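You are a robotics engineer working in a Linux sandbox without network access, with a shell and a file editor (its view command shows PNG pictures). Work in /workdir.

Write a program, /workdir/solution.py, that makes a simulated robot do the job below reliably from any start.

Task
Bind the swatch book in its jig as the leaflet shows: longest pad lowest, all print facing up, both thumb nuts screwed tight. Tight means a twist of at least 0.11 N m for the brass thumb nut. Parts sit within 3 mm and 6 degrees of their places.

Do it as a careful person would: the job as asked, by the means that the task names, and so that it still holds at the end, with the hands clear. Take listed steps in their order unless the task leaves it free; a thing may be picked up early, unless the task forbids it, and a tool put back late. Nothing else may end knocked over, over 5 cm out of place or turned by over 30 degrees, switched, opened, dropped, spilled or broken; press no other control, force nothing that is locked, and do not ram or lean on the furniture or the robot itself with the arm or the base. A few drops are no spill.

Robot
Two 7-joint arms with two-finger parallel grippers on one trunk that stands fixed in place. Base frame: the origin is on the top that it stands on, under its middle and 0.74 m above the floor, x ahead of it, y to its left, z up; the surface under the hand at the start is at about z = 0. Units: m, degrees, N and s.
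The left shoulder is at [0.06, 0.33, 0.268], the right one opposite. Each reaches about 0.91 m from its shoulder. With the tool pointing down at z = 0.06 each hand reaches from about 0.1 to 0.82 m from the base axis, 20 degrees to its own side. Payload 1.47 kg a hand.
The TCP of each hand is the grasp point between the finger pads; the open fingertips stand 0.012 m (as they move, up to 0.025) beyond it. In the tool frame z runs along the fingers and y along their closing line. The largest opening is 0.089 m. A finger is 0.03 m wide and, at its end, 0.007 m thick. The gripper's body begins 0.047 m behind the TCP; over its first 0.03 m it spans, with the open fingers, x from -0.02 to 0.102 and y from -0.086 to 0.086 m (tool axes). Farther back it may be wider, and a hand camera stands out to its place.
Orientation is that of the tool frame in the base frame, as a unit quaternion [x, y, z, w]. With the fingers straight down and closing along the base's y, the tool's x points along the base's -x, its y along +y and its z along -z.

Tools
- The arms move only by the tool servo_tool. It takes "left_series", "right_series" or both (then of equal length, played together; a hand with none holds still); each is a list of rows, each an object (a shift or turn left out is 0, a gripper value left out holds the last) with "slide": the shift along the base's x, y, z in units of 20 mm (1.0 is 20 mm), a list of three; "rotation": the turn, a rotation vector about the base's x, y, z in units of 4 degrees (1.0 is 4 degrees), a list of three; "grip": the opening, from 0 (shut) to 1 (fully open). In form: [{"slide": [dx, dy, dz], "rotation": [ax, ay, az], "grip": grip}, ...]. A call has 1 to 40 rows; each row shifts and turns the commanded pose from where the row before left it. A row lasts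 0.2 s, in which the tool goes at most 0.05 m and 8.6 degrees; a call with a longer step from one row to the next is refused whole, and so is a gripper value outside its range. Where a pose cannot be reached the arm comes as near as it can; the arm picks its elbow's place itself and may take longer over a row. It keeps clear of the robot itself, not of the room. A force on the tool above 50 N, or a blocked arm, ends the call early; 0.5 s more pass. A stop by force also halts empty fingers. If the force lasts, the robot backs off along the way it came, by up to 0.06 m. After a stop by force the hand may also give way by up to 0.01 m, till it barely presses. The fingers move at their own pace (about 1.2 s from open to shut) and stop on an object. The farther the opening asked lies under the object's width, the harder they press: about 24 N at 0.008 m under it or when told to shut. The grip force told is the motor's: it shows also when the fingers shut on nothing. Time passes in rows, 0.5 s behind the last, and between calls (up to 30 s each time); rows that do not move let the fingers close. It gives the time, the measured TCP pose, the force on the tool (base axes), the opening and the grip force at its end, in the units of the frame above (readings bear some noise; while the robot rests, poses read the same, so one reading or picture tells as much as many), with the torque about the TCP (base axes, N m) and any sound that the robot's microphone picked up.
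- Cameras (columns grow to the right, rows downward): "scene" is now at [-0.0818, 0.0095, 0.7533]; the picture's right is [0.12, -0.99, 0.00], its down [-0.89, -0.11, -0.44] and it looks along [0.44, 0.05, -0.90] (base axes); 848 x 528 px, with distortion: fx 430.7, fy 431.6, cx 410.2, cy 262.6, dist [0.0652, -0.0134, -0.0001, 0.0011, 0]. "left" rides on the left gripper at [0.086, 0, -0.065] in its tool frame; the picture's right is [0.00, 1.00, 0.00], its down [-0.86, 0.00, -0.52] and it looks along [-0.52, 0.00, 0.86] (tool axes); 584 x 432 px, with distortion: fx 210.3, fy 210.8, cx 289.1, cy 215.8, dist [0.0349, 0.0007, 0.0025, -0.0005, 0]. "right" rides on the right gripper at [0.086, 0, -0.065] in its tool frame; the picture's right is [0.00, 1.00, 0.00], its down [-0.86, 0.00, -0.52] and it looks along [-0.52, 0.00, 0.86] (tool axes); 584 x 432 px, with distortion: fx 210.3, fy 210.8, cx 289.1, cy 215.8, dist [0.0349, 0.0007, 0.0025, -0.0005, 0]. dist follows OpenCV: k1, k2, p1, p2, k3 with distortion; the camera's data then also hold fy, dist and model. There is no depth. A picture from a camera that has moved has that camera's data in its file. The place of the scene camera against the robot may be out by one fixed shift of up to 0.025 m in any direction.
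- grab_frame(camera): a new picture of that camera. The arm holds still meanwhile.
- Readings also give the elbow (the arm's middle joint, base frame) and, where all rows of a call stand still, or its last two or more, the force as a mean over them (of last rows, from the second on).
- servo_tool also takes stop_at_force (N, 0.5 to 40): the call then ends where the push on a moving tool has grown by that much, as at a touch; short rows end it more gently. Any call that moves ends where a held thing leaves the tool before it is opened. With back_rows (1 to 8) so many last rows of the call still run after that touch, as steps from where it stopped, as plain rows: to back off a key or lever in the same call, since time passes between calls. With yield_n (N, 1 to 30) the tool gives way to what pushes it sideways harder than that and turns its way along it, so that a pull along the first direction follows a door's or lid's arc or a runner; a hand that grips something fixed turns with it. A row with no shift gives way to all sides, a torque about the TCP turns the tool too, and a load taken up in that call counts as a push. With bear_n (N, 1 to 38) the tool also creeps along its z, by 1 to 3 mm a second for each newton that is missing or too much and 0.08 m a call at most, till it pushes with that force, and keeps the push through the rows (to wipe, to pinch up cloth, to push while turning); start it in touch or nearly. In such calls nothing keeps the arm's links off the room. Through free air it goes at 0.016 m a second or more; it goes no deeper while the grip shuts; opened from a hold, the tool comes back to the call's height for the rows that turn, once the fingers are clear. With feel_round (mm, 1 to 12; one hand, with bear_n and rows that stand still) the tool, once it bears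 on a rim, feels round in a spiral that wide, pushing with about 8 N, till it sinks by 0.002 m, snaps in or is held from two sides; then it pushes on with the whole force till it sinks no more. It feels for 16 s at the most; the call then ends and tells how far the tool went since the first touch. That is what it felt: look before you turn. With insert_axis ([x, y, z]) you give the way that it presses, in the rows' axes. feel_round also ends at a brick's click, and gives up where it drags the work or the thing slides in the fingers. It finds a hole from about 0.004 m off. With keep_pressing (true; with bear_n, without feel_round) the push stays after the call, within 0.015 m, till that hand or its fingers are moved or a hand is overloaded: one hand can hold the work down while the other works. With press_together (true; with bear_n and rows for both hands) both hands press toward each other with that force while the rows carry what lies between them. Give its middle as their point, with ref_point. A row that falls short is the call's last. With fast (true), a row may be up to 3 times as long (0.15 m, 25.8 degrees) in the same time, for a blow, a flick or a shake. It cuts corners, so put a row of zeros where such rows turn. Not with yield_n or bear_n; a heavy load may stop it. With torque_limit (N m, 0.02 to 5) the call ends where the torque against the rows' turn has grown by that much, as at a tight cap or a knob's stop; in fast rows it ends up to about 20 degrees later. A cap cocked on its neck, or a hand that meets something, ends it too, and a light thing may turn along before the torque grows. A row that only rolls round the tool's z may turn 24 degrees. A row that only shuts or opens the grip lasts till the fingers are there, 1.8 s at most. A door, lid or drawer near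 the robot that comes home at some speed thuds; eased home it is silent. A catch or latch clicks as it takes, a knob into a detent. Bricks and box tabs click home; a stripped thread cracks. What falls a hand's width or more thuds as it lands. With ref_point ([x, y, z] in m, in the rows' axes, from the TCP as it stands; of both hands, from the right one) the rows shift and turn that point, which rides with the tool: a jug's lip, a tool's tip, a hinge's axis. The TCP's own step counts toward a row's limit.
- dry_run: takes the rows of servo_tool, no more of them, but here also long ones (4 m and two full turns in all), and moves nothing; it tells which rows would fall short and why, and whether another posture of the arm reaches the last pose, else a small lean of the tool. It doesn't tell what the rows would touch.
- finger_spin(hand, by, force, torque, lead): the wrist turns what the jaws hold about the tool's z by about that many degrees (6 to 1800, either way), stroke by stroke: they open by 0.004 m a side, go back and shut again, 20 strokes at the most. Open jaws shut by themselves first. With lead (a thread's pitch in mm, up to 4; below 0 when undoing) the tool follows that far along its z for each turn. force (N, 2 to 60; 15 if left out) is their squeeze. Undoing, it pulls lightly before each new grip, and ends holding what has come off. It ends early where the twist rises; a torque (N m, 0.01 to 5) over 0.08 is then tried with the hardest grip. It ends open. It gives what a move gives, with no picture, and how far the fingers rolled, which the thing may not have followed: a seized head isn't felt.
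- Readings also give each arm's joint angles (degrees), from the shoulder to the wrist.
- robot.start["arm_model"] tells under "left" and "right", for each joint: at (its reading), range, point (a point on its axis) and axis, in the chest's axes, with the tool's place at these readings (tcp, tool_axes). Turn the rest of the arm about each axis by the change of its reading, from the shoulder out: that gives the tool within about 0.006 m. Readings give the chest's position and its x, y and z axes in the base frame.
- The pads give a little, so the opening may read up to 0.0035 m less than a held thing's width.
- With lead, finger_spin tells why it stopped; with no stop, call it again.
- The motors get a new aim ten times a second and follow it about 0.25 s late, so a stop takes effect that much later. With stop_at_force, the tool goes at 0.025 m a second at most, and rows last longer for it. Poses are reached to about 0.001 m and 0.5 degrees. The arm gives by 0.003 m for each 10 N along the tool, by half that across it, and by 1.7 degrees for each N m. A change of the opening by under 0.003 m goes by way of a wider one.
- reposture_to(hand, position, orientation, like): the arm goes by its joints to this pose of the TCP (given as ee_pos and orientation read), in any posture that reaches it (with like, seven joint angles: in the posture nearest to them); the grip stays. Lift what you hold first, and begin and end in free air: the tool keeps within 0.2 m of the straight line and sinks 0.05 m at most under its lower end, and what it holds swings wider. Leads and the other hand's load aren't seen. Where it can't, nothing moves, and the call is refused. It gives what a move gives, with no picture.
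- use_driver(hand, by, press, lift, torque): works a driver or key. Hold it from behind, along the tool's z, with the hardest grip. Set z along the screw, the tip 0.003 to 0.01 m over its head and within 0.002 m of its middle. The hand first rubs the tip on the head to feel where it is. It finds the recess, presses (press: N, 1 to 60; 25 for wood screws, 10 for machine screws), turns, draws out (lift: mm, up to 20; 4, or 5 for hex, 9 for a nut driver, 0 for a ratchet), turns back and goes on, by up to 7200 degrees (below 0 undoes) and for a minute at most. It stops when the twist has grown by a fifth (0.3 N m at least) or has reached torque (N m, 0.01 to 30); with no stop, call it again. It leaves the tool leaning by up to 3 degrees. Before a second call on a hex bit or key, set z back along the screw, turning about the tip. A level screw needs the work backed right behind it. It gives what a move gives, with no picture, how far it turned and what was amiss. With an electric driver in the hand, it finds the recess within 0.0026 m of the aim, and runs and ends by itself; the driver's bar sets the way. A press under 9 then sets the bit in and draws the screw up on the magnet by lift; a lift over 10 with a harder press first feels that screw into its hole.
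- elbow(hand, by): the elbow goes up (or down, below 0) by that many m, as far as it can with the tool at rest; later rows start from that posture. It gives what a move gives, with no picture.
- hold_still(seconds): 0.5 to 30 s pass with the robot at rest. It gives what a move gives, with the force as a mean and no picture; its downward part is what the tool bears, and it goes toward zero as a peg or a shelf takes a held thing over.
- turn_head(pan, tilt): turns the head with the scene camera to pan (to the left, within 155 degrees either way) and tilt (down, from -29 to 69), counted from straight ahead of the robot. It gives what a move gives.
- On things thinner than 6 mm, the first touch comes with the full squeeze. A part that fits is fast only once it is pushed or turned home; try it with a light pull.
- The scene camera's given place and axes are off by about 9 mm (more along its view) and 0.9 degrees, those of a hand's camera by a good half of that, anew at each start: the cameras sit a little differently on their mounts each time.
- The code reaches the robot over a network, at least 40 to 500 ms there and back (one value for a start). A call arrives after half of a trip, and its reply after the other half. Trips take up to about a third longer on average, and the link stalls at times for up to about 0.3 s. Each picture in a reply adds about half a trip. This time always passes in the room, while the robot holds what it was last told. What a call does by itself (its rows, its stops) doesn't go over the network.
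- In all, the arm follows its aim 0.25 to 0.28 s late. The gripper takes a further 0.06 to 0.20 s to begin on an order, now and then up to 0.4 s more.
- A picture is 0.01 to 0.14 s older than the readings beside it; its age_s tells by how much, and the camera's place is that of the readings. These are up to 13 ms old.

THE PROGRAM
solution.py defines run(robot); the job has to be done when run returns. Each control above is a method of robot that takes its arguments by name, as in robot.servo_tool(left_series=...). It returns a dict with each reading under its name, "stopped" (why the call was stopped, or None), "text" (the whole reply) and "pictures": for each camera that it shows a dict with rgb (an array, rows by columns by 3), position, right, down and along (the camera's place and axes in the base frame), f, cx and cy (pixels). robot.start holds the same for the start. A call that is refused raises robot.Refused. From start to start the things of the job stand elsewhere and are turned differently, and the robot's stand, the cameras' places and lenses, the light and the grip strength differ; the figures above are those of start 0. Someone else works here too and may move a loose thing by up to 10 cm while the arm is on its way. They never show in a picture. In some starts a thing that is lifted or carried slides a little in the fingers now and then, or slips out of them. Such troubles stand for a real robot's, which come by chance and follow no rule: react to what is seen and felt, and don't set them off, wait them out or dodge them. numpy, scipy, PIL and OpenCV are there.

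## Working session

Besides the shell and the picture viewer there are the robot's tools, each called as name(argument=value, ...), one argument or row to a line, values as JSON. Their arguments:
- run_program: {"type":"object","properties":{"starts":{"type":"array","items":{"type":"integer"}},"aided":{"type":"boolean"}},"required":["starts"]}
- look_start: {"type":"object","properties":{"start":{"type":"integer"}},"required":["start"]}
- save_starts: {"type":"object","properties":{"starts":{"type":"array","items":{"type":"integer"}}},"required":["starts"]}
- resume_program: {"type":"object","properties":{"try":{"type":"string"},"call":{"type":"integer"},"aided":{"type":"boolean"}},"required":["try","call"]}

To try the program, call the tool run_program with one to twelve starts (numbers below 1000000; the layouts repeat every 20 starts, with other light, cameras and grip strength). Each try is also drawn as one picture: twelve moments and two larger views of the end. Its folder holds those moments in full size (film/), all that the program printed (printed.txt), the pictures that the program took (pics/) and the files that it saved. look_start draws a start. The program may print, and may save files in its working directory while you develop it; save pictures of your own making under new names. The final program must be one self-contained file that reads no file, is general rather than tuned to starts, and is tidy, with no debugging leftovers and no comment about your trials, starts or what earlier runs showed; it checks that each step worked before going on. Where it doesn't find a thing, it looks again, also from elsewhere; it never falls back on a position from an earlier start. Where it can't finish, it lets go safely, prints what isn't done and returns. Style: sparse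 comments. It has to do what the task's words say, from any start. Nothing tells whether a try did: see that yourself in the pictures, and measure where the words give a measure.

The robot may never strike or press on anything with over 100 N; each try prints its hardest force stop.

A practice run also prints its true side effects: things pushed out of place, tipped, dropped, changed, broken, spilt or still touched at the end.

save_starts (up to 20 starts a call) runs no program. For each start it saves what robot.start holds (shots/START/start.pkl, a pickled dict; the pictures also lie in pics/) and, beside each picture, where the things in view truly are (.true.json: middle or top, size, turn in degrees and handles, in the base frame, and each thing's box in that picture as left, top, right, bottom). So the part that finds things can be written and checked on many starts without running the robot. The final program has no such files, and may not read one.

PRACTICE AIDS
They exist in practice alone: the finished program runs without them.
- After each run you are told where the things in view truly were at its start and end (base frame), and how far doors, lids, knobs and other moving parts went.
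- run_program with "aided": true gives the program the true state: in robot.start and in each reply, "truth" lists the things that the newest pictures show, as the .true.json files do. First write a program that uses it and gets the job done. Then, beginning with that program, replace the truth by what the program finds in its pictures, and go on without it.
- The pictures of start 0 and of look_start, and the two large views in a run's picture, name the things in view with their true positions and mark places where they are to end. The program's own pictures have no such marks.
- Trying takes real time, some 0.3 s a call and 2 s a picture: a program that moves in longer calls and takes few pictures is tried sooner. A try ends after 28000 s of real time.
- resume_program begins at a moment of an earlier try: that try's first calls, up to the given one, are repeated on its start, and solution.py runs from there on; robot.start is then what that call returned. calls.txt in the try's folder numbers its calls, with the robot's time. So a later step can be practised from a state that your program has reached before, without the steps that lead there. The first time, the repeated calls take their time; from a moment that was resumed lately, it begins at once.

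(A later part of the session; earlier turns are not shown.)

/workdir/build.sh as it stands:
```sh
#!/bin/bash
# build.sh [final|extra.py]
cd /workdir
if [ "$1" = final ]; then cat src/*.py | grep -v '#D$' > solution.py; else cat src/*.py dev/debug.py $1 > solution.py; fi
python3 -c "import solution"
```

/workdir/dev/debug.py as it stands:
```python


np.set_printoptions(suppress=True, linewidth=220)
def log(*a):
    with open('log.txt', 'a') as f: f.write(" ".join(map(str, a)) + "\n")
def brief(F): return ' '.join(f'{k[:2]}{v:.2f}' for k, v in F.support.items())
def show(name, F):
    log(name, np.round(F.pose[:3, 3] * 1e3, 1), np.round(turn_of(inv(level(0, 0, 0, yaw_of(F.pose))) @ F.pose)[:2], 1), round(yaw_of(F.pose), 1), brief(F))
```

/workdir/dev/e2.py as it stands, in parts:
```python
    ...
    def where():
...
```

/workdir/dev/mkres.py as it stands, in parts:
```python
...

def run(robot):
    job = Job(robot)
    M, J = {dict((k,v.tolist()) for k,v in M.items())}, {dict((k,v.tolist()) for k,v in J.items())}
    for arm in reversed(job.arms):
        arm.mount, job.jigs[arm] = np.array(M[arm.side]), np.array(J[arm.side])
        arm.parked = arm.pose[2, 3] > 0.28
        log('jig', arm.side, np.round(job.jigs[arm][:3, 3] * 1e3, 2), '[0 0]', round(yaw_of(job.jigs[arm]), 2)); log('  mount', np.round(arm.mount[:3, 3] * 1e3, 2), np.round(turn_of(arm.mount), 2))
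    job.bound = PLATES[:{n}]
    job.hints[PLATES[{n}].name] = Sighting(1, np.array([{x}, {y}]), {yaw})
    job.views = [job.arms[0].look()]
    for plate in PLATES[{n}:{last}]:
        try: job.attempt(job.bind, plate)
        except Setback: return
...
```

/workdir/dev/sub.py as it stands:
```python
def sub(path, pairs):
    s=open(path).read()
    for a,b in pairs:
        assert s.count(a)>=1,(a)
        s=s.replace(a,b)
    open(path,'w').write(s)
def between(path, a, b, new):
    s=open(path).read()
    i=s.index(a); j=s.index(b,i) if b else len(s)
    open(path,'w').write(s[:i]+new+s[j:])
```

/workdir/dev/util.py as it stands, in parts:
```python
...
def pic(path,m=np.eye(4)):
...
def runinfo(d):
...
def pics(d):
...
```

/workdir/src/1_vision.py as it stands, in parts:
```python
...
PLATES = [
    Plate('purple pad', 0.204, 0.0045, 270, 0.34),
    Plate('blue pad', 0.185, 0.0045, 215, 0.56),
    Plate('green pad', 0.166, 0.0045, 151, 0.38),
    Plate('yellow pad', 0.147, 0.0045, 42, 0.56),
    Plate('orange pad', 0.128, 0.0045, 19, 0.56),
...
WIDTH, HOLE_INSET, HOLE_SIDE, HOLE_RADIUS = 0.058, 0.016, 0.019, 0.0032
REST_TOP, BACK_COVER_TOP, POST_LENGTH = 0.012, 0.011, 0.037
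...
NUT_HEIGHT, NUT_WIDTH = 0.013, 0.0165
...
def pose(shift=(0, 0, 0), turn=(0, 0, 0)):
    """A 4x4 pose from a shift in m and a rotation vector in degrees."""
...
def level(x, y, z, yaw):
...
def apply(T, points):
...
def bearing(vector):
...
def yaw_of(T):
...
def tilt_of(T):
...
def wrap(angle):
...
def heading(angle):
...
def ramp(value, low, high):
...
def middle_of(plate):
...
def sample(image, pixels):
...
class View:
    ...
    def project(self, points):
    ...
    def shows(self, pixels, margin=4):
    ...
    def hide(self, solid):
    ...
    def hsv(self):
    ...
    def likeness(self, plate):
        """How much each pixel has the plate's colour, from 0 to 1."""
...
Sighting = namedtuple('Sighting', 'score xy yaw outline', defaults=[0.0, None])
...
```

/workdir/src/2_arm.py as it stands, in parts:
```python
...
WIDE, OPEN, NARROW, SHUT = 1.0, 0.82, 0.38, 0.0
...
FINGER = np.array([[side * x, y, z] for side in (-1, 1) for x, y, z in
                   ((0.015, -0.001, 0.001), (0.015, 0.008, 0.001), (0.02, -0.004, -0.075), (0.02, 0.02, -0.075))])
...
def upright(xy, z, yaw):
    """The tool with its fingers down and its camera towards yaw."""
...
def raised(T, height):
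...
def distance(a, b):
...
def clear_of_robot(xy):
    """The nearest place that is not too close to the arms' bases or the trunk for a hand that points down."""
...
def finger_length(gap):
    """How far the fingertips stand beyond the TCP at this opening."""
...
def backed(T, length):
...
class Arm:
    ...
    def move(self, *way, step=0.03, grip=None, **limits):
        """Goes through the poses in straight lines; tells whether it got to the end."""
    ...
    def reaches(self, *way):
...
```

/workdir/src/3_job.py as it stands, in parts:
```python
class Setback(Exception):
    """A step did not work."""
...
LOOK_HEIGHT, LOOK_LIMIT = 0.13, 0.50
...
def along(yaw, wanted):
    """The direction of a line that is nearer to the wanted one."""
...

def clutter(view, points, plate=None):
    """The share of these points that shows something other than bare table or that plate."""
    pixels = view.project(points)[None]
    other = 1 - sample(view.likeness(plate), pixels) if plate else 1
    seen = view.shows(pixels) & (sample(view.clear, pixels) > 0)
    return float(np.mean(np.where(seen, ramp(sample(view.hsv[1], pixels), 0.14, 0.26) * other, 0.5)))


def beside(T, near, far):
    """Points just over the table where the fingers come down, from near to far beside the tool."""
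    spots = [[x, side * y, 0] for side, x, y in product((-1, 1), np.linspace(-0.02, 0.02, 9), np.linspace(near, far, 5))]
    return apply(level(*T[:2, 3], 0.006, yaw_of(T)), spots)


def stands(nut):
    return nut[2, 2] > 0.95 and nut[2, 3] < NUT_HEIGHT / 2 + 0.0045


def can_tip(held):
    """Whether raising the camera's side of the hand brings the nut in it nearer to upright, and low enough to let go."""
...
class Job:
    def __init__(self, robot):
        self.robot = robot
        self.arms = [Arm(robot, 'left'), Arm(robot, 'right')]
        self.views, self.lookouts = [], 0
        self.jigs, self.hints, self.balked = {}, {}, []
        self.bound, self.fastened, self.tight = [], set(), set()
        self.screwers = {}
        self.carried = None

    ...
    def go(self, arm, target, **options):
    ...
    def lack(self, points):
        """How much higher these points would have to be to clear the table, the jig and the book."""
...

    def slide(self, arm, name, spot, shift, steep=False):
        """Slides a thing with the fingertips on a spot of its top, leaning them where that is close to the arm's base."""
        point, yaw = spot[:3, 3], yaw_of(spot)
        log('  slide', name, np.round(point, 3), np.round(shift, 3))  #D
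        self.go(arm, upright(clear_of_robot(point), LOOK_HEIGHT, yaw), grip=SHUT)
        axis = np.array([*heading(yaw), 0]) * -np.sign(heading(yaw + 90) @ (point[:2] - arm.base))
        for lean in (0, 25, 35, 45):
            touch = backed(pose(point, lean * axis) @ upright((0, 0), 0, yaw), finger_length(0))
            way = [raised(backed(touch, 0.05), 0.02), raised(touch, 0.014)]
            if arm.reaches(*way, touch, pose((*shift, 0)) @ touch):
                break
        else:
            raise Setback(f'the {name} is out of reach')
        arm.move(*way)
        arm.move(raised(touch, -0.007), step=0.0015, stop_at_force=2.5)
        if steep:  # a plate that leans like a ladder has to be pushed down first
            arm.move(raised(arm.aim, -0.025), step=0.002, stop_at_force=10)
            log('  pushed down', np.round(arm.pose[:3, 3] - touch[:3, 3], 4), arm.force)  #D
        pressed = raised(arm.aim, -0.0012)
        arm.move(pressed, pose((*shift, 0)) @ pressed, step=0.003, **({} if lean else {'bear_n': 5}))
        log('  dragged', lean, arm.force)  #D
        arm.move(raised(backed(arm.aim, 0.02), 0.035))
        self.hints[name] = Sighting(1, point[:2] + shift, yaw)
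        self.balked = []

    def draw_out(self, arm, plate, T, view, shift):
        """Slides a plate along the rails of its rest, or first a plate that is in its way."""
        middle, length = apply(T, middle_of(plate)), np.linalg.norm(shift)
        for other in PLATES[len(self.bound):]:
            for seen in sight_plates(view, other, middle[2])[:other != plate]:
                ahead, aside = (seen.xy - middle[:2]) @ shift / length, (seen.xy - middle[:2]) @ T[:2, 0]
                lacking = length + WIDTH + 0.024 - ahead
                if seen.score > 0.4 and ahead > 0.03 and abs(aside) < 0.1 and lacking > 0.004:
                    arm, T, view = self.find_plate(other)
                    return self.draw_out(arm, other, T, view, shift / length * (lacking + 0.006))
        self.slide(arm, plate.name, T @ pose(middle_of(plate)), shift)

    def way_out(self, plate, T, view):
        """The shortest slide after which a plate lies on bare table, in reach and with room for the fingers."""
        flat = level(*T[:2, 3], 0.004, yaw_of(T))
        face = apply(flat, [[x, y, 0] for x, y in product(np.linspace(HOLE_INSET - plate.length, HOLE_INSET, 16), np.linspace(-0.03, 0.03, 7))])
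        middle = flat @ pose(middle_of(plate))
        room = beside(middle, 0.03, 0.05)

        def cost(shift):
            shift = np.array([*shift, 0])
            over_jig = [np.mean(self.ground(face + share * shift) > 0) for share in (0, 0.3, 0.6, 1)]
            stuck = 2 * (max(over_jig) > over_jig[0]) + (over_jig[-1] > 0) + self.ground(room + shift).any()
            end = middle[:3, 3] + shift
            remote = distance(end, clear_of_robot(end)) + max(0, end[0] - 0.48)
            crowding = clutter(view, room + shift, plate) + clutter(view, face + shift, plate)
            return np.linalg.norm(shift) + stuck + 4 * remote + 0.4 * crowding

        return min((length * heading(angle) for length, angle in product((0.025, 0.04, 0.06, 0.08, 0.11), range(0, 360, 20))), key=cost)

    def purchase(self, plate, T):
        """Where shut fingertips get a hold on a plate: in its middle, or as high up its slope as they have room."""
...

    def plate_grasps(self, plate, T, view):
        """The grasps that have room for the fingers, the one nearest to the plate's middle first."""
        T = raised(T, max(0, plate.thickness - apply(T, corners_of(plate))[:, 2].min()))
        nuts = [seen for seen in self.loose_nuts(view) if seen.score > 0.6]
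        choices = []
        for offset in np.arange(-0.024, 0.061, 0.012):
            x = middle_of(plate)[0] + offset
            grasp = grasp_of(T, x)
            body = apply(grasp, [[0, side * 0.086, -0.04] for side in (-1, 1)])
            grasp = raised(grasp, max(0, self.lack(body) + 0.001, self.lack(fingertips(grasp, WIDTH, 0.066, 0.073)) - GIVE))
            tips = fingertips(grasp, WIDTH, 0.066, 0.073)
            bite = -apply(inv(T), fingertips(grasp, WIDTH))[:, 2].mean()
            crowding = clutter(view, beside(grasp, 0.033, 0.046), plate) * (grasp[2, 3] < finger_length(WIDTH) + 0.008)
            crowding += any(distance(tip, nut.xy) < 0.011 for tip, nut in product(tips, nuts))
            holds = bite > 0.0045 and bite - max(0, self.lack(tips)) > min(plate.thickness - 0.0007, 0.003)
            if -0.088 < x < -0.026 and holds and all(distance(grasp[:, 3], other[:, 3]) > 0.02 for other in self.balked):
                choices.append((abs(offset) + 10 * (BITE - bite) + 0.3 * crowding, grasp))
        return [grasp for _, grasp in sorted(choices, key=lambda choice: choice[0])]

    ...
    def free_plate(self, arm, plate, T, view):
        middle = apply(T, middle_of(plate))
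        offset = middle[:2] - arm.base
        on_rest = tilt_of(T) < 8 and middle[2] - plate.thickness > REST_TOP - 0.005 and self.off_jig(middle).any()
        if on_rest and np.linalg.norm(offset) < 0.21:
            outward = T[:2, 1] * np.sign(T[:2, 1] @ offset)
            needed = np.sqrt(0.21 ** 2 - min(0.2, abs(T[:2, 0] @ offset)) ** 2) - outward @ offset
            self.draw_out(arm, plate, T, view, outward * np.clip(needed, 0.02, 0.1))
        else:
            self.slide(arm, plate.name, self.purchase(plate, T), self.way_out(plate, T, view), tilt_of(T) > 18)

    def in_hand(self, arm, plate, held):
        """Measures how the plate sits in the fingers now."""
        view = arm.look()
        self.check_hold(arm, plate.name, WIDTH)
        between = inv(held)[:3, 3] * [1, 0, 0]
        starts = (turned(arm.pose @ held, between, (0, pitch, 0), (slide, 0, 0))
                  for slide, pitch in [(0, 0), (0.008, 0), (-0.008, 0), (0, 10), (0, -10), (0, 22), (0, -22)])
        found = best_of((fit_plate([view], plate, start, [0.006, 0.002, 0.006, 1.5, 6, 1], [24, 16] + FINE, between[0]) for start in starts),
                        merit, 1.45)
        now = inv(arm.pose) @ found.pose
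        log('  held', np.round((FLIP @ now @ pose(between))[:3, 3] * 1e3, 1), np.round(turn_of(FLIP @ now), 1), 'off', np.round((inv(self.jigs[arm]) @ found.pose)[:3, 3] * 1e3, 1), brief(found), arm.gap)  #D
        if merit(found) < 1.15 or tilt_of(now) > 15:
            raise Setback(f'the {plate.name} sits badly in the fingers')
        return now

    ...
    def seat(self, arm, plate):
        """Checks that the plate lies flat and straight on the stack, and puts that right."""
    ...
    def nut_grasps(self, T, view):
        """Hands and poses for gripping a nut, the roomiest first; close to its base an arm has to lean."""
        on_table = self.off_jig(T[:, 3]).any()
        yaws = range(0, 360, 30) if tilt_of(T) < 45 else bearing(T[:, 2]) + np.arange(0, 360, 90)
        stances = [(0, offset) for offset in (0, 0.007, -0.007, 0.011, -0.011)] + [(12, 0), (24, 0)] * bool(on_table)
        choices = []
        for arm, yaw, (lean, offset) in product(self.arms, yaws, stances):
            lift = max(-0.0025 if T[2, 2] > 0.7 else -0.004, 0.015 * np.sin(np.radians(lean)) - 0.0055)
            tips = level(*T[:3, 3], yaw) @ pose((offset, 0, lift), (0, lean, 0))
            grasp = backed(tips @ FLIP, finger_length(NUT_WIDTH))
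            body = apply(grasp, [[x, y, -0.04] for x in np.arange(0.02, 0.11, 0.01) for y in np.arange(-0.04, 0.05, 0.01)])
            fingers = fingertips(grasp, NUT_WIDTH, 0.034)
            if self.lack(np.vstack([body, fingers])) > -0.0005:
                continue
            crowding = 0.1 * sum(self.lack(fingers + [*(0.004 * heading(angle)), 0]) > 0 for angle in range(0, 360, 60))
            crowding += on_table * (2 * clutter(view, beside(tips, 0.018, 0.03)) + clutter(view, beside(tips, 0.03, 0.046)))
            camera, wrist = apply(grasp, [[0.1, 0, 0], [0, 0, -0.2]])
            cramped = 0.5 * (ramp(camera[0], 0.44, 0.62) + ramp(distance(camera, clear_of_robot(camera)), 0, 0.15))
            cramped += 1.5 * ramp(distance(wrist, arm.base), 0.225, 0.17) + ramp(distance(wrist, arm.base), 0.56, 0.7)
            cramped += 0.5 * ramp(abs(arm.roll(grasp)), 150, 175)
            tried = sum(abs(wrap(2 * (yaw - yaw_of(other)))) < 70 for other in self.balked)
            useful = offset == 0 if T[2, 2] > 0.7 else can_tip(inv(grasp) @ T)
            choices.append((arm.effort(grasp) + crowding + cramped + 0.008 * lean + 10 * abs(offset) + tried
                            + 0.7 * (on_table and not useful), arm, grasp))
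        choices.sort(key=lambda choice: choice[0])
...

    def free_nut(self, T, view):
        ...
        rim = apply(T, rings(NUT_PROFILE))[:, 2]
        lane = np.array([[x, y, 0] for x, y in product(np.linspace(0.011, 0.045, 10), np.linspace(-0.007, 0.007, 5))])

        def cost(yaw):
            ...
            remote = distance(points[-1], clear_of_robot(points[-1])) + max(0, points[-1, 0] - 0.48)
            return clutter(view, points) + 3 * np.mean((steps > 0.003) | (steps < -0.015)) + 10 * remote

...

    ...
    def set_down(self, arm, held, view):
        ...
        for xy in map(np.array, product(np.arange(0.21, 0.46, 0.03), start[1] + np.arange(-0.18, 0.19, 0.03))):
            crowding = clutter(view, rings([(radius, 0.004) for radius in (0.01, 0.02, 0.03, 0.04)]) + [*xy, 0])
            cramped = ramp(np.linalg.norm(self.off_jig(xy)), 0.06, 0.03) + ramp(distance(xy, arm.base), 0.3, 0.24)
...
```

```bash
cd /workdir && grep -n "clutter(" src/3_job.py | cut -c1-170 && python3 - <<'EOF'
import sys; sys.path.insert(0,'dev')
from sub import sub, between
s=open('src/3_job.py').read()
def cut(a,b,new):
    global s
    i=s.index(a); j=s.index(b,i); s=s[:i]+new+s[j:]
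cut('def clutter(','def beside(','''def clutter(view, points, plate=None):
    """For each point, how much it shows something other than bare table or that plate."""
    pixels = view.project(points).reshape(-1, *points.shape[-2:-1], 2)
    other = 1 - sample(view.likeness(plate), pixels) if plate else 1
    seen = view.shows(pixels) & (sample(view.clear, pixels) > 0)
    return np.where(seen, ramp(sample(view.hsv[1], pixels), 0.14, 0.26) * other, 0.5)


def grid(x, y, step=0.004):
    """Points that fill a rectangle in the plane z = 0."""
    spans = [np.linspace(low, high, round((high - low) / step) + 1) for low, high in (x, y)]
    return np.array([[*point, 0] for point in product(*spans)])


def face_of(plate, step=0.004):
    return grid((HOLE_INSET - plate.length, HOLE_INSET), (-WIDTH / 2, WIDTH / 2), step)


''')
cut('    def slide(self','    def draw_out(','''    def slide(self, arm, name, spot, shift, by_edge=False):
        """Slides a thing with shut fingertips on its top or behind its edge, leaning them close to the arm's base."""
        point, yaw = spot[:3, 3], yaw_of(spot)
        log('  push' if by_edge else '  slide', name, np.round(point, 3), np.round(shift, 3))  #D
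        self.go(arm, upright(clear_of_robot(point), LOOK_HEIGHT, yaw), grip=SHUT)
        axis = np.array([*heading(yaw), 0]) * -np.sign(heading(yaw + 90) @ (point[:2] - arm.base))
        for lean in (0, 25, 35, 45):
            touch = backed(pose(point, lean * axis) @ upright((0, 0), 0, yaw), finger_length(0))
            way = [raised(backed(touch, 0.05), 0.02), raised(touch, 0.04 if by_edge else 0.014)]
            if arm.reaches(*way, touch, pose((*shift, 0)) @ touch):
                break
        else:
            raise Setback(f'the {name} is out of reach')
        arm.move(*way)
        if not by_edge:
            arm.move(raised(touch, -0.007), step=0.0015, stop_at_force=2.5)
            pressed = raised(arm.aim, -0.0012)
            arm.move(pressed, pose((*shift, 0)) @ pressed, step=0.003, **({} if lean else {'bear_n': 5}))
        elif arm.move(touch, step=0.004, stop_at_force=4):
            arm.move(pose((*shift, 0)) @ touch, step=0.003, stop_at_force=6)
        log('  dragged', lean, np.round(arm.pose[:3, 3] - touch[:3, 3], 3), arm.force)  #D
        arm.move(raised(backed(arm.aim, 0.02), 0.035))
        self.hints[name] = Sighting(1, point[:2] + shift, yaw)
        self.balked = []

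''')
cut('    def way_out(self','    def plate_grasps(','''    def ways_out(self, plate, T, view):
        """Slides after which a plate lies on bare table, in reach and with room for the fingers, the easiest first."""
        face = apply(T, face_of(plate))
        low = face[:, 2] - plate.thickness < REST_TOP - 0.003
        face[:, 2] = REST_TOP / 2
        middle = apply(T, middle_of(plate))[:2]
        room = beside(level(*middle, 0, yaw_of(T)), 0.03, 0.05)

        def cost(shift):
            length, end = np.linalg.norm(shift), middle + shift
            swept = face + np.linspace(0.1, 1, 10)[:, None, None] * [*shift, 0]
            ground = self.ground(np.vstack([face, *swept])).reshape(-1, len(face))
            over_jig = (ground > 0).mean(1)
            stuck = 2 * (over_jig.max() > over_jig[0] + 0.02) + (over_jig[-1] > 0) + self.ground(room + [*shift, 0]).any()
            struck = np.minimum((clutter(view, swept, plate) * (ground[1:] == 0) * low > 0.6).sum(1) / 3, 1).mean()
            remote = distance(end, clear_of_robot(end)) + max(0, end[0] - 0.48)
            crowding = clutter(view, room + [*shift, 0], plate).mean() + clutter(view, swept[-1], plate).mean()
            tried = sum(distance(middle, xy) < 0.012 and abs(wrap(bearing(shift) - angle)) < 35 for xy, angle in self.slides)
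            return length + 0.25 * struck + stuck + 4 * remote + 0.4 * crowding + 0.15 * tried

        lengths = (0.025, 0.04, 0.06, 0.08, 0.11)
        return sorted((length * heading(angle) for length, angle in product(lengths, range(0, 360, 15))), key=cost)

    def behind(self, plate, T, shift):
        """Where shut fingertips get behind an edge of a steep plate to push it that way, if anywhere."""
        frame = level(*apply(T, middle_of(plate))[:2], 0, bearing(shift))
        x, y, z = apply(inv(frame) @ T, face_of(plate, 0.002)).T
        lane = grid((-0.009, np.linalg.norm(shift) + 0.009), (-0.017, 0.017))
        for aside, height in product((0, 0.008, -0.008, 0.016, -0.016), np.arange(NUT_HEIGHT + 0.0015, 0.055, 0.002)):
            met = (abs(y - aside) < 0.015) & (z > height)
            if met.any() and z[met & (x < x[met].min() + 0.003)].max() > height + 0.0025:
                start = frame @ pose((x[met].min() - 0.012, aside, height))
                if self.lack(apply(start, lane)) < -0.001:
                    return level(*start[:3, 3], along(bearing(shift) + 90, 45))

''')
cut('''            self.slide(arm, plate.name, self.purchase(''','    def in_hand(','''            shifts = self.ways_out(plate, T, view)
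            pushes = ((self.behind(plate, T, shift), shift) for shift in shifts[:25] if tilt_of(T) > 16)
            edge, shift = next(((edge, shift) for edge, shift in pushes if edge is not None), (None, shifts[0]))
            self.slides.append((middle, bearing(shift)))
            self.slide(arm, plate.name, T @ pose(middle_of(plate)) if edge is None else edge, shift, edge is not None)
            self.hints[plate.name] = Sighting(1, middle[:2] + shift, yaw_of(T))

''')
open('src/3_job.py','w').write(s)
sub('src/3_job.py', [
('self.jigs, self.hints, self.balked = {}, {}, []','self.jigs, self.hints, self.balked, self.slides = {}, {}, [], []'),
('crowding = clutter(view, beside(grasp, 0.033, 0.046), plate) *','crowding = clutter(view, beside(grasp, 0.033, 0.046), plate).mean() *'),
('(2 * clutter(view, beside(tips, 0.018, 0.03)) + clutter(view, beside(tips, 0.03, 0.046)))','(2 * clutter(view, beside(tips, 0.018, 0.03)) + clutter(view, beside(tips, 0.03, 0.046))).mean()'),
('return clutter(view, points) + 3','return clutter(view, points).mean() + 3'),
("0.03, 0.04)]) + [*xy, 0])","0.03, 0.04)]) + [*xy, 0]).mean()"),
("lane = np.array([[x, y, 0] for x, y in product(np.linspace(0.011, 0.045, 10), np.linspace(-0.007, 0.007, 5))])","lane = grid((0.011, 0.045), (-0.007, 0.007))"),
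])
EOF
cat > dev/t9.py <<'EOF'
import sys; sys.path.insert(0,'/workdir/dev')
from util import *
d='runs/030_start13'
M,J=runinfo(d)
P={os.path.basename(f)[:3]:(f,side,tool,m) for f,side,tool,m,j in pics(d)}
f,side,tool,m=P['267']; v=pic(f,m)
for s in (-1,1): v.hide(apply(tool,(FINGER+[0,0.073/2,finger_length(0.073)])*[1,s,1]))
job=Job.__new__(Job); job.jigs={0:J['right']}; job.bound=PLATES[:6]; job.fastened=set(); job.slides=[]
T=level(0.3646,-0.0817,0.0194,90.7)@pose(turn=(35.3,0,0))
t=time.time(); W=job.ways_out(PLATES[-1],T,v); print(time.time()-t)
for w in W[:12]:
    b=job.behind(PLATES[-1],T,w); print(w.round(3)*1e3, None if b is None else (b[:3,3].round(4)*1e3, round(yaw_of(b))))
EOF
python3 dev/t9.py
```

```text
79:def clutter(view, points, plate=None):
364:            crowding = clutter(view, room + shift, plate) + clutter(view, face + shift, plate)
395:            crowding = clutter(view, beside(grasp, 0.033, 0.046), plate) * (grasp[2, 3] < finger_length(WIDTH) + 0.008)
618:            crowding += on_table * (2 * clutter(view, beside(tips, 0.018, 0.03)) + clutter(view, beside(tips, 0.03, 0.046)))
640:            return clutter(view, points) + 3 * np.mean((steps > 0.003) | (steps < -0.015)) + 10 * remote
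689:            crowding = clutter(view, rings([(radius, 0.004) for radius in (0.01, 0.02, 0.03, 0.04)]) + [*xy, 0])
0.32881999015808105
[57. 57.] None
[55. 95.] None
[69. 40.] None
[78. 78.] None
[52. 30.] None
[95. 55.] None
[110.   0.] None
[106.  28.] None
[58. 16.] None
[77. 21.] None
[80.  0.] None
[60.  0.] None
```

```bash
cd /workdir && python3 - <<'EOF'
import sys; sys.path.insert(0,'dev')
from sub import sub, between
s=open('src/3_job.py').read()
def cut(a,b,new):
    global s
    i=s.index(a); j=s.index(b,i); s=s[:i]+new+s[j:]
cut('def face_of(','def beside(','''def face_of(plate, margin=0.0):
    return grid((HOLE_INSET - plate.length - margin, HOLE_INSET + margin), (-WIDTH / 2 - margin, WIDTH / 2 + margin), 0.003)


''')
cut('    def behind(self','    def plate_grasps(','''    def behind(self, plate, T, shift):
        """Where shut fingertips get behind an edge of a steep plate to push it that way, if anywhere."""
        tips = grid((-0.009, 0.009), (-0.017, 0.017))
        for yaw in (yaw for yaw in yaw_of(T) + np.arange(0, 360, 90) if abs(wrap(yaw - bearing(shift))) < 55):
            frame = level(*apply(T, middle_of(plate))[:2], 0, yaw)
            x, y, z = apply(inv(frame) @ T, face_of(plate)).T
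            for aside, height in product((0, 0.008, -0.008, 0.016, -0.016), np.arange(NUT_HEIGHT + 0.0015, 0.055, 0.002)):
                met = (abs(y - aside) < 0.015) & (z > height)
                if met.any() and z[met & (x < x[met].min() + 0.003)].max() > height + 0.0025:
                    start = frame @ pose((x[met].min() - 0.012, aside, height))
                    lane = np.vstack([apply(start, tips) + [*(share * shift), 0] for share in np.linspace(0, 1, 8)])
                    if self.lack(lane) < -0.001:
                        return level(*start[:3, 3], along(yaw + 90, 45))

''')
open('src/3_job.py','w').write(s)
sub('src/3_job.py', [('face = apply(T, face_of(plate))','face = apply(T, face_of(plate, 0.003))'),
('> 0.6).sum(1) / 3, 1)','> 0.6).sum(1) / 4, 1)')])
EOF
python3 dev/t9.py
```

```text
0.8084390163421631
[55. 95.] (array([ 365.7, -167.7,   14.5]), 1)
[57. 57.] (array([ 365.7, -167.7,   14.5]), 1)
[78. 78.] (array([ 365.7, -167.7,   14.5]), 1)
[69. 40.] None
[95. 55.] None
[52. 30.] None
[110.   0.] None
[106.  28.] None
[58. 16.] None
[77. 21.] None
[60.  0.] None
[80.  0.] None
```

```bash
cd /workdir && ./build.sh dev/res.py
```

```text
(no output)
```

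resume_program(
  try="029_start13",
  call=227,
)

```text
start 13: the program ran to its end; ended at 1901 s after 708 calls; force stops 0; side effects: none; picture: runs/032_start13/film.png
truly, at the start (base frame, m): purple card pad middle [0.245, -0.466, 0.014], turned -83.0 degrees; blue card pad middle [0.414, 0.188, 0.014], turned -82.0 degrees; green card pad middle [0.236, 0.163, 0.014], turned -82.0 degrees; yellow card pad middle [0.335, -0.455, 0.014], turned -83.0 degrees; orange card pad middle [0.325, 0.176, 0.014], turned -82.0 degrees; pink card pad middle [0.156, -0.478, 0.014], turned -83.0 degrees; front cover middle [0.433, -0.161, 0.014], turned -71.0 degrees; brass thumb nut middle [0.355, -0.299, 0.007], turned -139.0 degrees; brass thumb nut middle [0.5, -0.033, 0.007], turned 61.0 degrees; card rest middle [0.325, 0.176, 0.006], turned -82.0 degrees; back cover middle [0.31, -0.13, 0.028], turned -90.0 degrees; cover rest middle [0.433, -0.161, 0.006], turned -71.0 degrees; leaflet middle [0.664, -0.048, 0.133], turned -92.0 degrees; card rest middle [0.245, -0.466, 0.006], turned -83.0 degrees
truly, at the end (base frame, m): purple card pad middle [0.31, -0.126, 0.013], turned -90.0 degrees; blue card pad middle [0.31, -0.117, 0.018], turned -90.0 degrees; green card pad middle [0.311, -0.108, 0.022], turned -90.0 degrees; yellow card pad middle [0.311, -0.098, 0.027], turned -90.0 degrees; orange card pad middle [0.311, -0.089, 0.031], turned -90.0 degrees; pink card pad middle [0.31, -0.079, 0.036], turned -90.0 degrees; front cover middle [0.31, -0.07, 0.039], turned -90.0 degrees; brass thumb nut middle [0.355, -0.299, 0.007], turned -139.0 degrees; brass thumb nut middle [0.5, -0.033, 0.007], turned 61.0 degrees; back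 cover middle [0.31, -0.13, 0.028], turned -90.0 degrees; cover rest middle [0.466, -0.195, 0.006], turned -34.0 degrees; card rest middle [0.325, 0.176, 0.006], turned -82.0 degrees; leaflet middle [0.664, -0.048, 0.133], turned -92.0 degrees; card rest middle [0.245, -0.466, 0.006], turned -83.0 degrees
Setback: the front cover could not be got at
Setback: the front cover could not be got at
Setback: the front cover could not be got at
Setback: the front cover could not be got at
Setback: the front cover could not be got at
Setback: the front cover could not be got at
```

```bash
cd /workdir && grep -vE "stopped in row|lap" runs/032_start13/log.txt | cut -c1-100 | sed -n '5,40p'; python3 dev/mkres.py runs/029_start7 2 0.297 0.024 85 && ./build.sh dev/res.py; awk '$2>176 && $2<187' runs/029_start7/calls.txt
```

```text
  hover1 [364.4 -81.2  20.8] [35.4 -0.9] 90.6 he0.67 ho0.88 si0.97 ta0.94
  hover2 [364.6 -81.7  19.3] [35.4 -0.4] 90.8 he0.61 ho1.00 si0.88 ta0.97
  push front cover [ 0.366 -0.168  0.014] [0.055 0.095]
  dragged 0 [ 0.056  0.097 -0.   ] [-0.4  0.9  0.5]
  hover1 [368.7 -60.1  16.1] [ 2.9 -0. ] 90.2 he0.50 ho0.62 si0.83 ta0.22
   flat [368.3 -60.1  15. ] [0. 0.] 89.9 he0.33 ho0.68 si0.68 ta0.22
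  hover1 [367.8 -67.4  10.8] [12.9 -1.2] 89.4 he0.72 ho0.78 si0.83 ta0.89
  hover2 [ 366.7 -117.7   29.9] [-20.2   0.5] -90.3 he0.44 ho0.17 si0.76 ta0.36
  hover1 [367.8 -67.9   7.3] [13.   0.2] 89.8 he0.78 ho0.78 si0.97 ta0.89
  hover2 [366.  -66.4  16.2] [ 8.7 -4.2] 90.1 he0.67 ho0.44 si0.52 ta0.86
   flat [364.5 -66.6  15. ] [-0. -0.] 90.6 he0.67 ho0.24 si0.71 ta0.31
  hover1 [366.8 -65.8  15. ] [12.1 -2.7] 90.2 he0.72 ho0.55 si1.00 ta0.89
  hover2 [367.7 -63.5  17.3] [19.3 -1.4] 90.0 he0.39 ho0.41 si0.74 ta0.33
  hover1 [ 58.2 524.8  22. ] [-50.8  -2.7] -137.0 he1.00 ho0.40 si0.52 ta0.39
  hover2 [ 49. 505.  -4.] [-13.4   6.4] -137.4 he0.14 ho0.28 si0.46 ta0.14
  hover1 [103.4 558.5  22.3] [51.9 -2.3] 40.5 he0.17 ho0.33 si0.57 ta1.00
  hover2 [ 97.3 555.5  29.6] [-49.9   0.2] 40.7 he0.19 ho0.11 si0.34 ta0.08
  hover1 [ 64.9 514.7  16. ] [-32.5  15.4] -140.8 he0.17 ho0.35 si0.58 ta0.50
  hover2 [ 60.3 509.3   8.4] [-26.4   6.9] -140.8 he0.14 ho0.25 si0.44 ta0.28
  hover1 [116.8 553.6  19.5] [-43.9   4.1] 36.5 he0.22 ho0.25 si0.57 ta0.11
  hover2 [ 63.1 520.1  15.8] [-21.2   1. ] -141.3 he0.19 ho0.33 si0.23 ta0.19
  hover1 [577.6 510.2  -0.5] [27.2  1.8] -20.1 he0.17 ho0.45 si0.57 ta0.28
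  hover2 [556.4 522.   31.2] [42.1  2.3] -19.6 he0.17 ho0.29 si0.40 ta0.14
  hover1 [545.9 534.6  25.8] [13.9  1.7] -0.2 he0.11 ho0.17 si1.00 ta0.28
  hover2 [489.7 534.4  22.9] [-9.5  0.2] -179.8 he0.14 ho0.17 si0.75 ta0.00
  hover1 [554.4 533.4  34.4] [-43.8  -6.3] 0.8 he0.17 ho0.23 si1.00 ta0.22
  hover2 [568.7 527.2  -2.2] [-21.5  -6. ] -0.1 he0.08 ho0.23 si0.93 ta0.17
  hover1 [542.1 519.3  14. ] [44.9  3.7] -0.1 he0.11 ho0.20 si1.00 ta0.33
  hover2 [480.4 519.7  24.1] [-47.3  -0.6] -179.7 he0.17 ho0.20 si1.00 ta0.06
  hover1 [367.8 -67.3   9.5] [12.3 -0.4] 89.8 he0.72 ho0.78 si0.90 ta0.89
  hover2 [368.  -67.1  10.7] [13.5 -0.9] 89.6 he0.69 ho0.78 si0.76 ta0.92
  slide front cover [ 0.368 -0.096  0.01 ] [0.042 0.042]
    SHORT right [ 0.41  -0.054  0.034] [-0.0008 -0.0012 -0.0093] [19.9, 17.8, 17.5, 134.0, -10.7, 29
  dragged 0 [ 0.041  0.041 -0.01 ] [-2.5 -3.6  6.4]
    SHORT right [ 0.409 -0.055  0.082] [ 0.0002  0.0009 -0.005 ] [18.0, 10.0, 20.2, 133.2, -5.7, 37.
  hover1 [370.3 -59.1  25.3] [13.2 -5.2] 89.0 he0.56 ho0.53 si0.95 ta0.94
113 179.4 s servo_tool
114 179.7 s grab_frame
115 181.4 s servo_tool
116 183.1 s servo_tool
117 185.8 s reposture_to
```

```bash
cd /workdir; grep -E "slide|push|SETB|grip|low|dragged" runs/032_start13/log.txt | sed -E 's/ +/ /g; s/front cover//' | cut -c1-70 | awk '/slide|push|SETB/{printf "\n"} {printf "%s", $0}' | head -64
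```

```text
 push  [ 0.366 -0.168 0.014] [0.055 0.095] dragged 0 [ 0.056 0.097 -0. ] [-0.4 0.9 0.5]
 slide  [ 0.368 -0.096 0.01 ] [0.042 0.042] dragged 0 [ 0.041 0.041 -0.01 ] [-2.5 -3.6 6.4]
 slide  [ 0.368 -0.096 0.01 ] [0.058 0.016] dragged 0 [ 0.06 0.016 -0.01 ] [-1.6 -0.1 3.5]
 slide  [ 0.368 -0.096 0.008] [0.055 0.095] dragged 0 [ 0.055 0.097 -0.009] [-0.3 -1.4 4.4]
 push  [ 0.373 -0.151 0.014] [0.04 0.069] dragged 0 [0.039 0.07 0. ] [ 0. -0.7 0.2]
 slide  [ 0.369 -0.095 0.009] [0.058 0.016] dragged 0 [ 0.058 0.016 -0.01 ] [-2. 0.7 3. ]
 push  [ 0.366 -0.037 0.014] [ 0.042 -0.042] dragged 0 [ 0.044 -0.042 -0.002] [ 0. -1.5 0.3]
 slide  [ 0.369 -0.095 0.009] [0.077 0.021] dragged 0 [ 0.078 0.02 -0.01 ] [-2.3 0.1 5.2]
SETBACK the  could not be got at
 slide  [ 0.369 -0.095 0.009] [0.04 0.069] dragged 0 [ 0.04 0.07 -0.009] [-1.7 -3.2 6. ]
 slide  [ 0.37 -0.092 0.009] [ 0.052 -0.03 ] dragged 0 [ 0.053 -0.03 -0.01 ] [-1.8 1.5 3.9]
 slide  [ 0.37 -0.093 0.008] [0.058 0.016] dragged 0 [ 0.059 0.014 -0.008] [-1.6 -0.3 2.7]
 slide  [ 0.37 -0.093 0.008] [ 0.052 -0.03 ] dragged 0 [ 0.051 -0.03 -0.009] [-1.3 -0.2 3.5]
 slide  [ 0.371 -0.093 0.008] [0.04 0.069] dragged 0 [ 0.041 0.069 -0.009] [-2.1 -3.2 6.1]
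 slide  [ 0.371 -0.092 0.008] [0.039 0.01 ] dragged 0 [ 0.039 0.01 -0.009] [ 1.7 -0.6 1.9]
 slide  [ 0.372 -0.092 0.008] [ 0.052 -0.03 ] dragged 0 [ 0.052 -0.031 -0.008] [-1.3 2.3 3.8]
 slide  [ 0.372 -0.092 0.008] [0.04 0.069] dragged 0 [ 0.041 0.069 -0.009] [-1.9 -2.9 6.5]
SETBACK the  could not be got at
 slide  [ 0.372 -0.091 0.009] [0.039 0.01 ] dragged 0 [ 0.04 0.01 -0.009] [-2.6 -1.3 5.7]
 slide  [ 0.372 -0.09 0.009] [ 0.052 -0.03 ] dragged 0 [ 0.051 -0.03 -0.01 ] [-0.9 0.9 3.6]
 slide  [ 0.373 -0.091 0.008] [0.04 0.069] dragged 0 [ 0.041 0.07 -0.008] [-0.7 -3.2 6.3]
 slide  [ 0.374 -0.087 0.008] [ 0.052 -0.03 ] dragged 0 [ 0.052 -0.03 -0.008] [-0.7 1.7 3.6]
 slide  [ 0.375 -0.086 0.009] [0.039 0.01 ] dragged 0 [ 0.04 0.011 -0.009] [-2. -2.2 4.3]
 slide  [ 0.375 -0.087 0.008] [ 0.035 -0.02 ] dragged 0 [ 0.036 -0.019 -0.008] [-0.2 0.5 -0.1]
 slide  [ 0.375 -0.086 0.015] [0.04 0.069] dragged 0 [ 0.042 0.07 -0.015] [-2.2 -3.4 5.3]
 slide  [ 0.375 -0.084 0.009] [0.039 0.01 ] dragged 0 [ 0.038 0.01 -0.009] [-1.7 -0.6 4.1]
SETBACK the  could not be got at
 slide  [ 0.376 -0.084 0.01 ] [0.039 0.01 ] dragged 0 [ 0.04 0.009 -0.01 ] [-2.4 -1.5 4.4]
 slide  [ 0.377 -0.084 0.008] [0.04 0.069] dragged 0 [ 0.04 0.071 -0.008] [-2.5 -3.5 5.7]
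 slide  [ 0.377 -0.081 0.008] [ 0.035 -0.02 ] dragged 0 [ 0.035 -0.019 -0.009] [-0.4 -0.3 1. ]
 slide  [ 0.378 -0.081 0.009] [0.039 0.01 ] dragged 0 [ 0.039 0.008 -0.009] [0.7 0. 0.9]
 slide  [ 0.378 -0.082 0.007] [0.04 0.069] dragged 0 [ 0.04 0.071 -0.007] [-1.4 -3.2 5.3]
 slide  [ 0.378 -0.082 0.005] [0.04 0.069] dragged 0 [ 0.041 0.07 -0.006] [-2.1 -2.5 5.9]
 slide  [ 0.379 -0.078 0.008] [ 0.035 -0.02 ] dragged 0 [ 0.034 -0.021 -0.006] [0.6 0.1 3.1]
 slide  [ 0.38 -0.078 0.009] [0.039 0.01 ] dragged 0 [ 0.04 0.011 -0.009] [-2.3 -1.2 5.4]
SETBACK the  could not be got at
 slide  [ 0.379 -0.08 0.003] [0.03 0.052] dragged 0 [ 0.029 0.052 -0. ] [-0.1 -1.7 3.5]
 slide  [ 0.381 -0.076 0.008] [ 0.035 -0.02 ] dragged 0 [ 0.036 -0.019 -0.007] [ 0.3 0.1 -0.2]
 slide  [ 0.381 -0.076 0.008] [ 0.028 -0.106] dragged 0 [ 0.03 -0.108 -0.008] [-2.2 1.7 6. ]
 slide  [ 0.382 -0.079 0.007] [ 0.028 -0.106] dragged 0 [ 0.03 -0.108 -0.007] [-1.3 1.8 3.6]
 slide  [ 0.382 -0.08 0.007] [ 0.028 -0.106] dragged 0 [ 0.029 -0.106 -0.007] [-2.5 1.3 6.1]
 slide  [ 0.382 -0.082 0.006] [ 0.035 -0.02 ] dragged 0 [ 0.034 -0.019 -0.005] [-0.9 0.8 2.3]
 slide  [ 0.383 -0.083 0.007] [0.039 0.01 ] dragged 0 [ 0.038 0.01 -0.007] [-1.3 -0.2 3. ]
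 slide  [ 0.383 -0.083 0.007] [0.03 0.052] dragged 0 [ 0.03 0.052 -0.004] [-0.4 -1.3 2.8]
SETBACK the  could not be got at
 slide  [ 0.383 -0.08 0.008] [ 0.028 -0.106] dragged 0 [ 0.029 -0.105 -0.009] [-0.4 2.2 4.4]
 slide  [ 0.383 -0.084 0.003] [0.039 0.01 ] dragged 0 [ 0.04 0.009 -0.003] [-1. -0.6 2.6]
 slide  [ 0.384 -0.083 0.007] [ 0.035 -0.02 ] dragged 0 [ 0.035 -0.02 -0.007] [ 0. -0.6 0.7]
 slide  [ 0.385 -0.082 0.015] [ 0.028 -0.106] dragged 0 [ 0.029 -0.106 -0.015] [-1.6 3. 5.6]
 slide  [ 0.384 -0.085 0.006] [0.03 0.052] dragged 0 [ 0.031 0.052 -0.003] [ 0.2 -1.6 2.2]
 slide  [ 0.385 -0.083 0.007] [0.024 0.006] dragged 0 [ 0.025 0.007 -0.003] [-2.3 -1.7 4.4]
 slide  [ 0.386 -0.083 0.007] [ 0.035 -0.02 ] dragged 0 [ 0.035 -0.02 -0.005] [0. 0.9 1.7]
 slide  [ 0.386 -0.083 0.007] [0.03 0.052] dragged 0 [ 0.031 0.052 -0.005] [-0.7 -2. 5.4]
SETBACK the  could not be got at
 slide  [ 0.395 -0.067 0.005] [0.024 0.006] dragged 0 [ 0.026 0.006 -0.003] [-1.5 0.4 5.6] low [413.2 -32.8 3. ] [-0. -0.] 87.9 he1.00 ho0.80 si1.00 ta1.00 grip [-0.1 0. -2.1] 0.0579 [-0.6 1.3 2.2] lowered [-0.9 0.2 32.6] he1.00 ho0.70 si1.00 ta1.00
```

```bash
cd /workdir && cat > dev/drags.py <<'EOF'
import re,glob,numpy as np,sys
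for f in sorted(glob.glob('runs/0[12]*/log.txt')+glob.glob('runs/0[12]*/printed.txt')):
    L=open(f).read().split('\n'); out=[]
    last=None
    for i,l in enumerate(L):
        m=re.match(r'\s+hover[12] \[(.*?)\] \[(.*?)\]',l)
        if m: last=(np.array(m[1].split(),float),np.array(m[2].split(),float))
        m=re.match(r'\s+(slide|drag)\w* (\w+) (pad|cover).*\[(.*?)\]\s*$',l)
        if m and last is not None:
            sh=np.array(m[4].split(),float)[:2]*1e3
            for k in L[i+1:i+12]:
                n=re.match(r'\s+hover[12] \[(.*?)\]',k)
                if n:
                    d=np.array(n[1].split(),float)-last[0]
                    out.append(f"{m[2]} z{last[0][2]:.0f} t{np.hypot(*last[1]):.0f} {d[:2]@sh/np.linalg.norm(sh):.0f}/{np.linalg.norm(sh):.0f}"); break
    if out: print(f.split('/')[1],' | '.join(out))
EOF
python3 dev/drags.py; grep -c "draw\|drag\|slide" runs/01*/printed.txt runs/02*/log.txt | grep -v ":0"
```

```text
023_start11 purple z51 t11 53/110 | yellow z11 t10 11/40 | yellow z8 t9 25/40 | yellow z4 t0 22/25 | orange z12 t13 24/40 | orange z6 t3 -0/26 | pink z46 t13 38/110 | pink z23 t41 -1/60 | pink z22 t40 -2/60 | pink z23 t40 -2/60 | pink z22 t39 -2/60 | pink z23 t40 -2/60 | pink z21 t38 -2/60 | pink z24 t40 -1/60 | pink z22 t43 -2/60 | pink z24 t41 -1/60 | pink z20 t42 -3/60 | pink z22 t37 -2/60 | pink z21 t37 -2/60 | pink z23 t37 -1/60 | pink z21 t36 -1/60 | pink z20 t36 -2/60 | pink z21 t36 -2/60 | pink z22 t36 -2/60 | pink z21 t35 -2/60 | pink z20 t35 -1/60 | pink z20 t35 -1/60 | pink z21 t32 0/60 | pink z17 t26 2/60 | pink z15 t24 2/60 | pink z12 t13 37/60 | pink z5 t2 23/25 | pink z5 t1 24/25
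023_start9 blue z15 t22 23/60 | blue z10 t12 10/40 | blue z11 t13 12/40 | blue z6 t1 27/25 | green z20 t5 54/80 | green z16 t23 4/25 | green z11 t16 14/25 | green z14 t18 15/25 | green z9 t6 1/26 | green z6 t5 -0/110 | green z6 t4 1/110 | green z7 t4 1/110 | green z6 t4 1/110 | green z6 t4 1/110 | green z6 t4 1/110 | green z6 t4 1/110 | green z6 t4 1/110 | green z6 t4 1/110 | green z7 t4 1/110 | green z8 t5 2/110
025_start15 pink z18 t5 69/70
025_start17 pink z19 t5 67/73
029_start13 front z19 t35 128/60
029_start3 orange z17 t1 -92/72 | green z16 t0 69/74
029_start7 green z17 t28 4/60 | green z16 t26 47/60 | green z13 t17 29/60 | green z6 t1 21/25 | green z8 t9 0/26 | pink z14 t1 59/85
runs/012_start18/printed.txt:6
runs/013_start1/printed.txt:6
runs/013_start3/printed.txt:4
runs/013_start4/printed.txt:4
runs/013_start5/printed.txt:4
runs/013_start7/printed.txt:2
runs/020_start9/log.txt:62
runs/023_start11/log.txt:65
runs/023_start9/log.txt:29
runs/025_start15/log.txt:2
runs/025_start17/log.txt:2
runs/028_start13/log.txt:4
runs/028_start14/log.txt:4
runs/029_start13/log.txt:2
runs/029_start3/log.txt:4
runs/029_start7/log.txt:11
```

```bash
cd /workdir && python3 - <<'EOF'
import sys; sys.path.insert(0,'dev')
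from sub import sub, between
s=open('src/3_job.py').read()
def cut(a,b,new):
    global s
    i=s.index(a); j=s.index(b,i); s=s[:i]+new+s[j:]
cut('    def ways_out(self','    def plate_grasps(','''    def ways_out(self, plate, T, view, failed):
        """Slides after which a plate lies on bare table, in reach and with room for the fingers, the easiest first."""
        face = apply(T, face_of(plate, 0.003))
        low = face[:, 2] - plate.thickness < REST_TOP - 0.003
        face[:, 2] = REST_TOP / 2
        middle = apply(T, middle_of(plate))[:2]
        room = beside(level(*middle, 0, yaw_of(T)), 0.03, 0.05)

        def cost(shift):
            length, end = np.linalg.norm(shift), middle + shift
            swept = face + np.linspace(0.1, 1, 10)[:, None, None] * [*shift, 0]
            ground = self.ground(np.vstack([face, *swept])).reshape(-1, len(face))
            over_jig = (ground > 0).mean(1)
            stuck = 2 * (over_jig.max() > over_jig[0] + 0.02) + (over_jig[-1] > 0) + self.ground(room + [*shift, 0]).any()
            struck = np.minimum((clutter(view, swept, plate) * (ground[1:] == 0) * low > 0.6).sum(1) / 4, 1).mean()
            remote = distance(end, clear_of_robot(end)) + max(0, end[0] - 0.48)
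            crowding = clutter(view, room + [*shift, 0], plate).mean() + clutter(view, swept[-1], plate).mean()
            tried = sum(abs(wrap(bearing(shift) - angle)) < 35 for angle in failed)
            return length + 0.25 * struck + stuck + 4 * remote + 0.4 * crowding + 0.1 * tried

        lengths = (0.025, 0.04, 0.06, 0.08, 0.11)
        return sorted((length * heading(angle) for length, angle in product(lengths, range(0, 360, 15))), key=cost)

    def on_top(self, plate, T):
        """Where shut fingertips get a hold on a plate: in its middle, or as high up its slope as they have room."""
        face, middle = apply(T, face_of(plate)), apply(T, middle_of(plate))
        choices = [(np.inf, level(*middle, yaw_of(T)))]
        for point in face:
            spot = level(*point, yaw_of(T))
            spot[2, 3] = face[(abs(apply(inv(spot), face)[:, :2]) < [0.015, 0.007]).all(1), 2].max()
            if self.lack(apply(spot, SHUT_TIPS)) < -0.001:
                choices.append((0.06 * distance(point, middle) - spot[2, 3], spot))
        return min(choices, key=lambda choice: choice[0])[1]

    def behind(self, plate, T, view, shift):
        """Where shut fingertips get behind an edge of a plate to push it that way, if anywhere."""
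        for yaw in (yaw for yaw in yaw_of(T) + np.arange(0, 360, 90) if abs(wrap(yaw - bearing(shift))) < 50):
            frame = level(*apply(T, middle_of(plate))[:2], 0, yaw)
            x, y, z = apply(inv(frame) @ T, face_of(plate)).T
            for aside, height in product((0, 0.008, -0.008, 0.016, -0.016), np.arange(0.0008, 0.055, 0.0012)):
                met = (abs(y - aside) < 0.015) & (z > height)
                if met.any() and z[met & (x < x[met].min() + 0.003)].max() > height + 0.002:
                    spot = level(*apply(frame, [x[met].min() - 0.012, aside, height]), along(yaw + 90, 45))
                    lane = np.vstack([apply(spot, SHUT_TIPS) + [*(share * shift), 0] for share in np.linspace(0, 1, 8)])
                    things = clutter(view, lane, plate) * (self.ground(lane) == 0) * (height < NUT_HEIGHT)
                    if self.lack(lane) < -0.0005 and things.mean() < 0.05:
                        return spot

''')
cut('''            shifts = self.ways_out(''','    def in_hand(','''            failed = [angle for xy, angle in self.slides if distance(xy, middle) < 0.012]
            shifts = self.ways_out(plate, T, view, failed)
            by_edge = (tilt_of(T) > 16) != len(failed) % 2
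            pushes = ((self.behind(plate, T, view, shift), shift) for shift in shifts[:20] if by_edge)
            edge, shift = next((push for push in pushes if push[0] is not None), (None, shifts[0]))
            self.slides.append((middle, bearing(shift)))
            self.slide(arm, plate.name, self.on_top(plate, T) if edge is None else edge, shift, edge is not None)
            self.hints[plate.name] = Sighting(1, middle[:2] + shift, yaw_of(T))

''')
open('src/3_job.py','w').write(s)
sub('src/3_job.py', [('''def face_of(''','''SHUT_TIPS = grid((-0.017, 0.017), (-0.009, 0.009))


def face_of('''),
("raised(touch, 0.04 if by_edge else 0.014)]","raised(touch, 0.04)]"),
("            arm.move(raised(touch, -0.007), step=0.0015, stop_at_force=2.5)\n","            arm.move(raised(touch, -0.007), step=0.0025, stop_at_force=2.5)\n"),
])
EOF
python3 dev/mkres.py runs/029_start13 6 0.352 -0.1 96 && sed -i 's/job.attempt(job.bind, plate)/job.attempt(job.bind, plate, tries=2)/' dev/res.py dev/mkres.py && ./build.sh dev/res.py
cat > dev/rec.sh <<'EOF'
#!/bin/bash
grep -E "DROP|slide|push|SETB|grip|^  low|dragged|hover|seat" $1/log.txt | grep -v stopped | sed -E 's/ +/ /g; s/(front cover|[a-z]+ pad) //; s/\[ /[/g; s/he[0-9.]+ //; s/ ta[0-9.]+//; s/^ seat.*/ seat/; s/^ dragged 0/ ->/' | cut -c1-75 | awk '/slide|push|SETB|DROP/{printf "\n"} {printf "%s |", $0}' | cut -c1-${2:-330}; echo
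EOF
chmod +x dev/rec.sh
```

```text
(no output)
```

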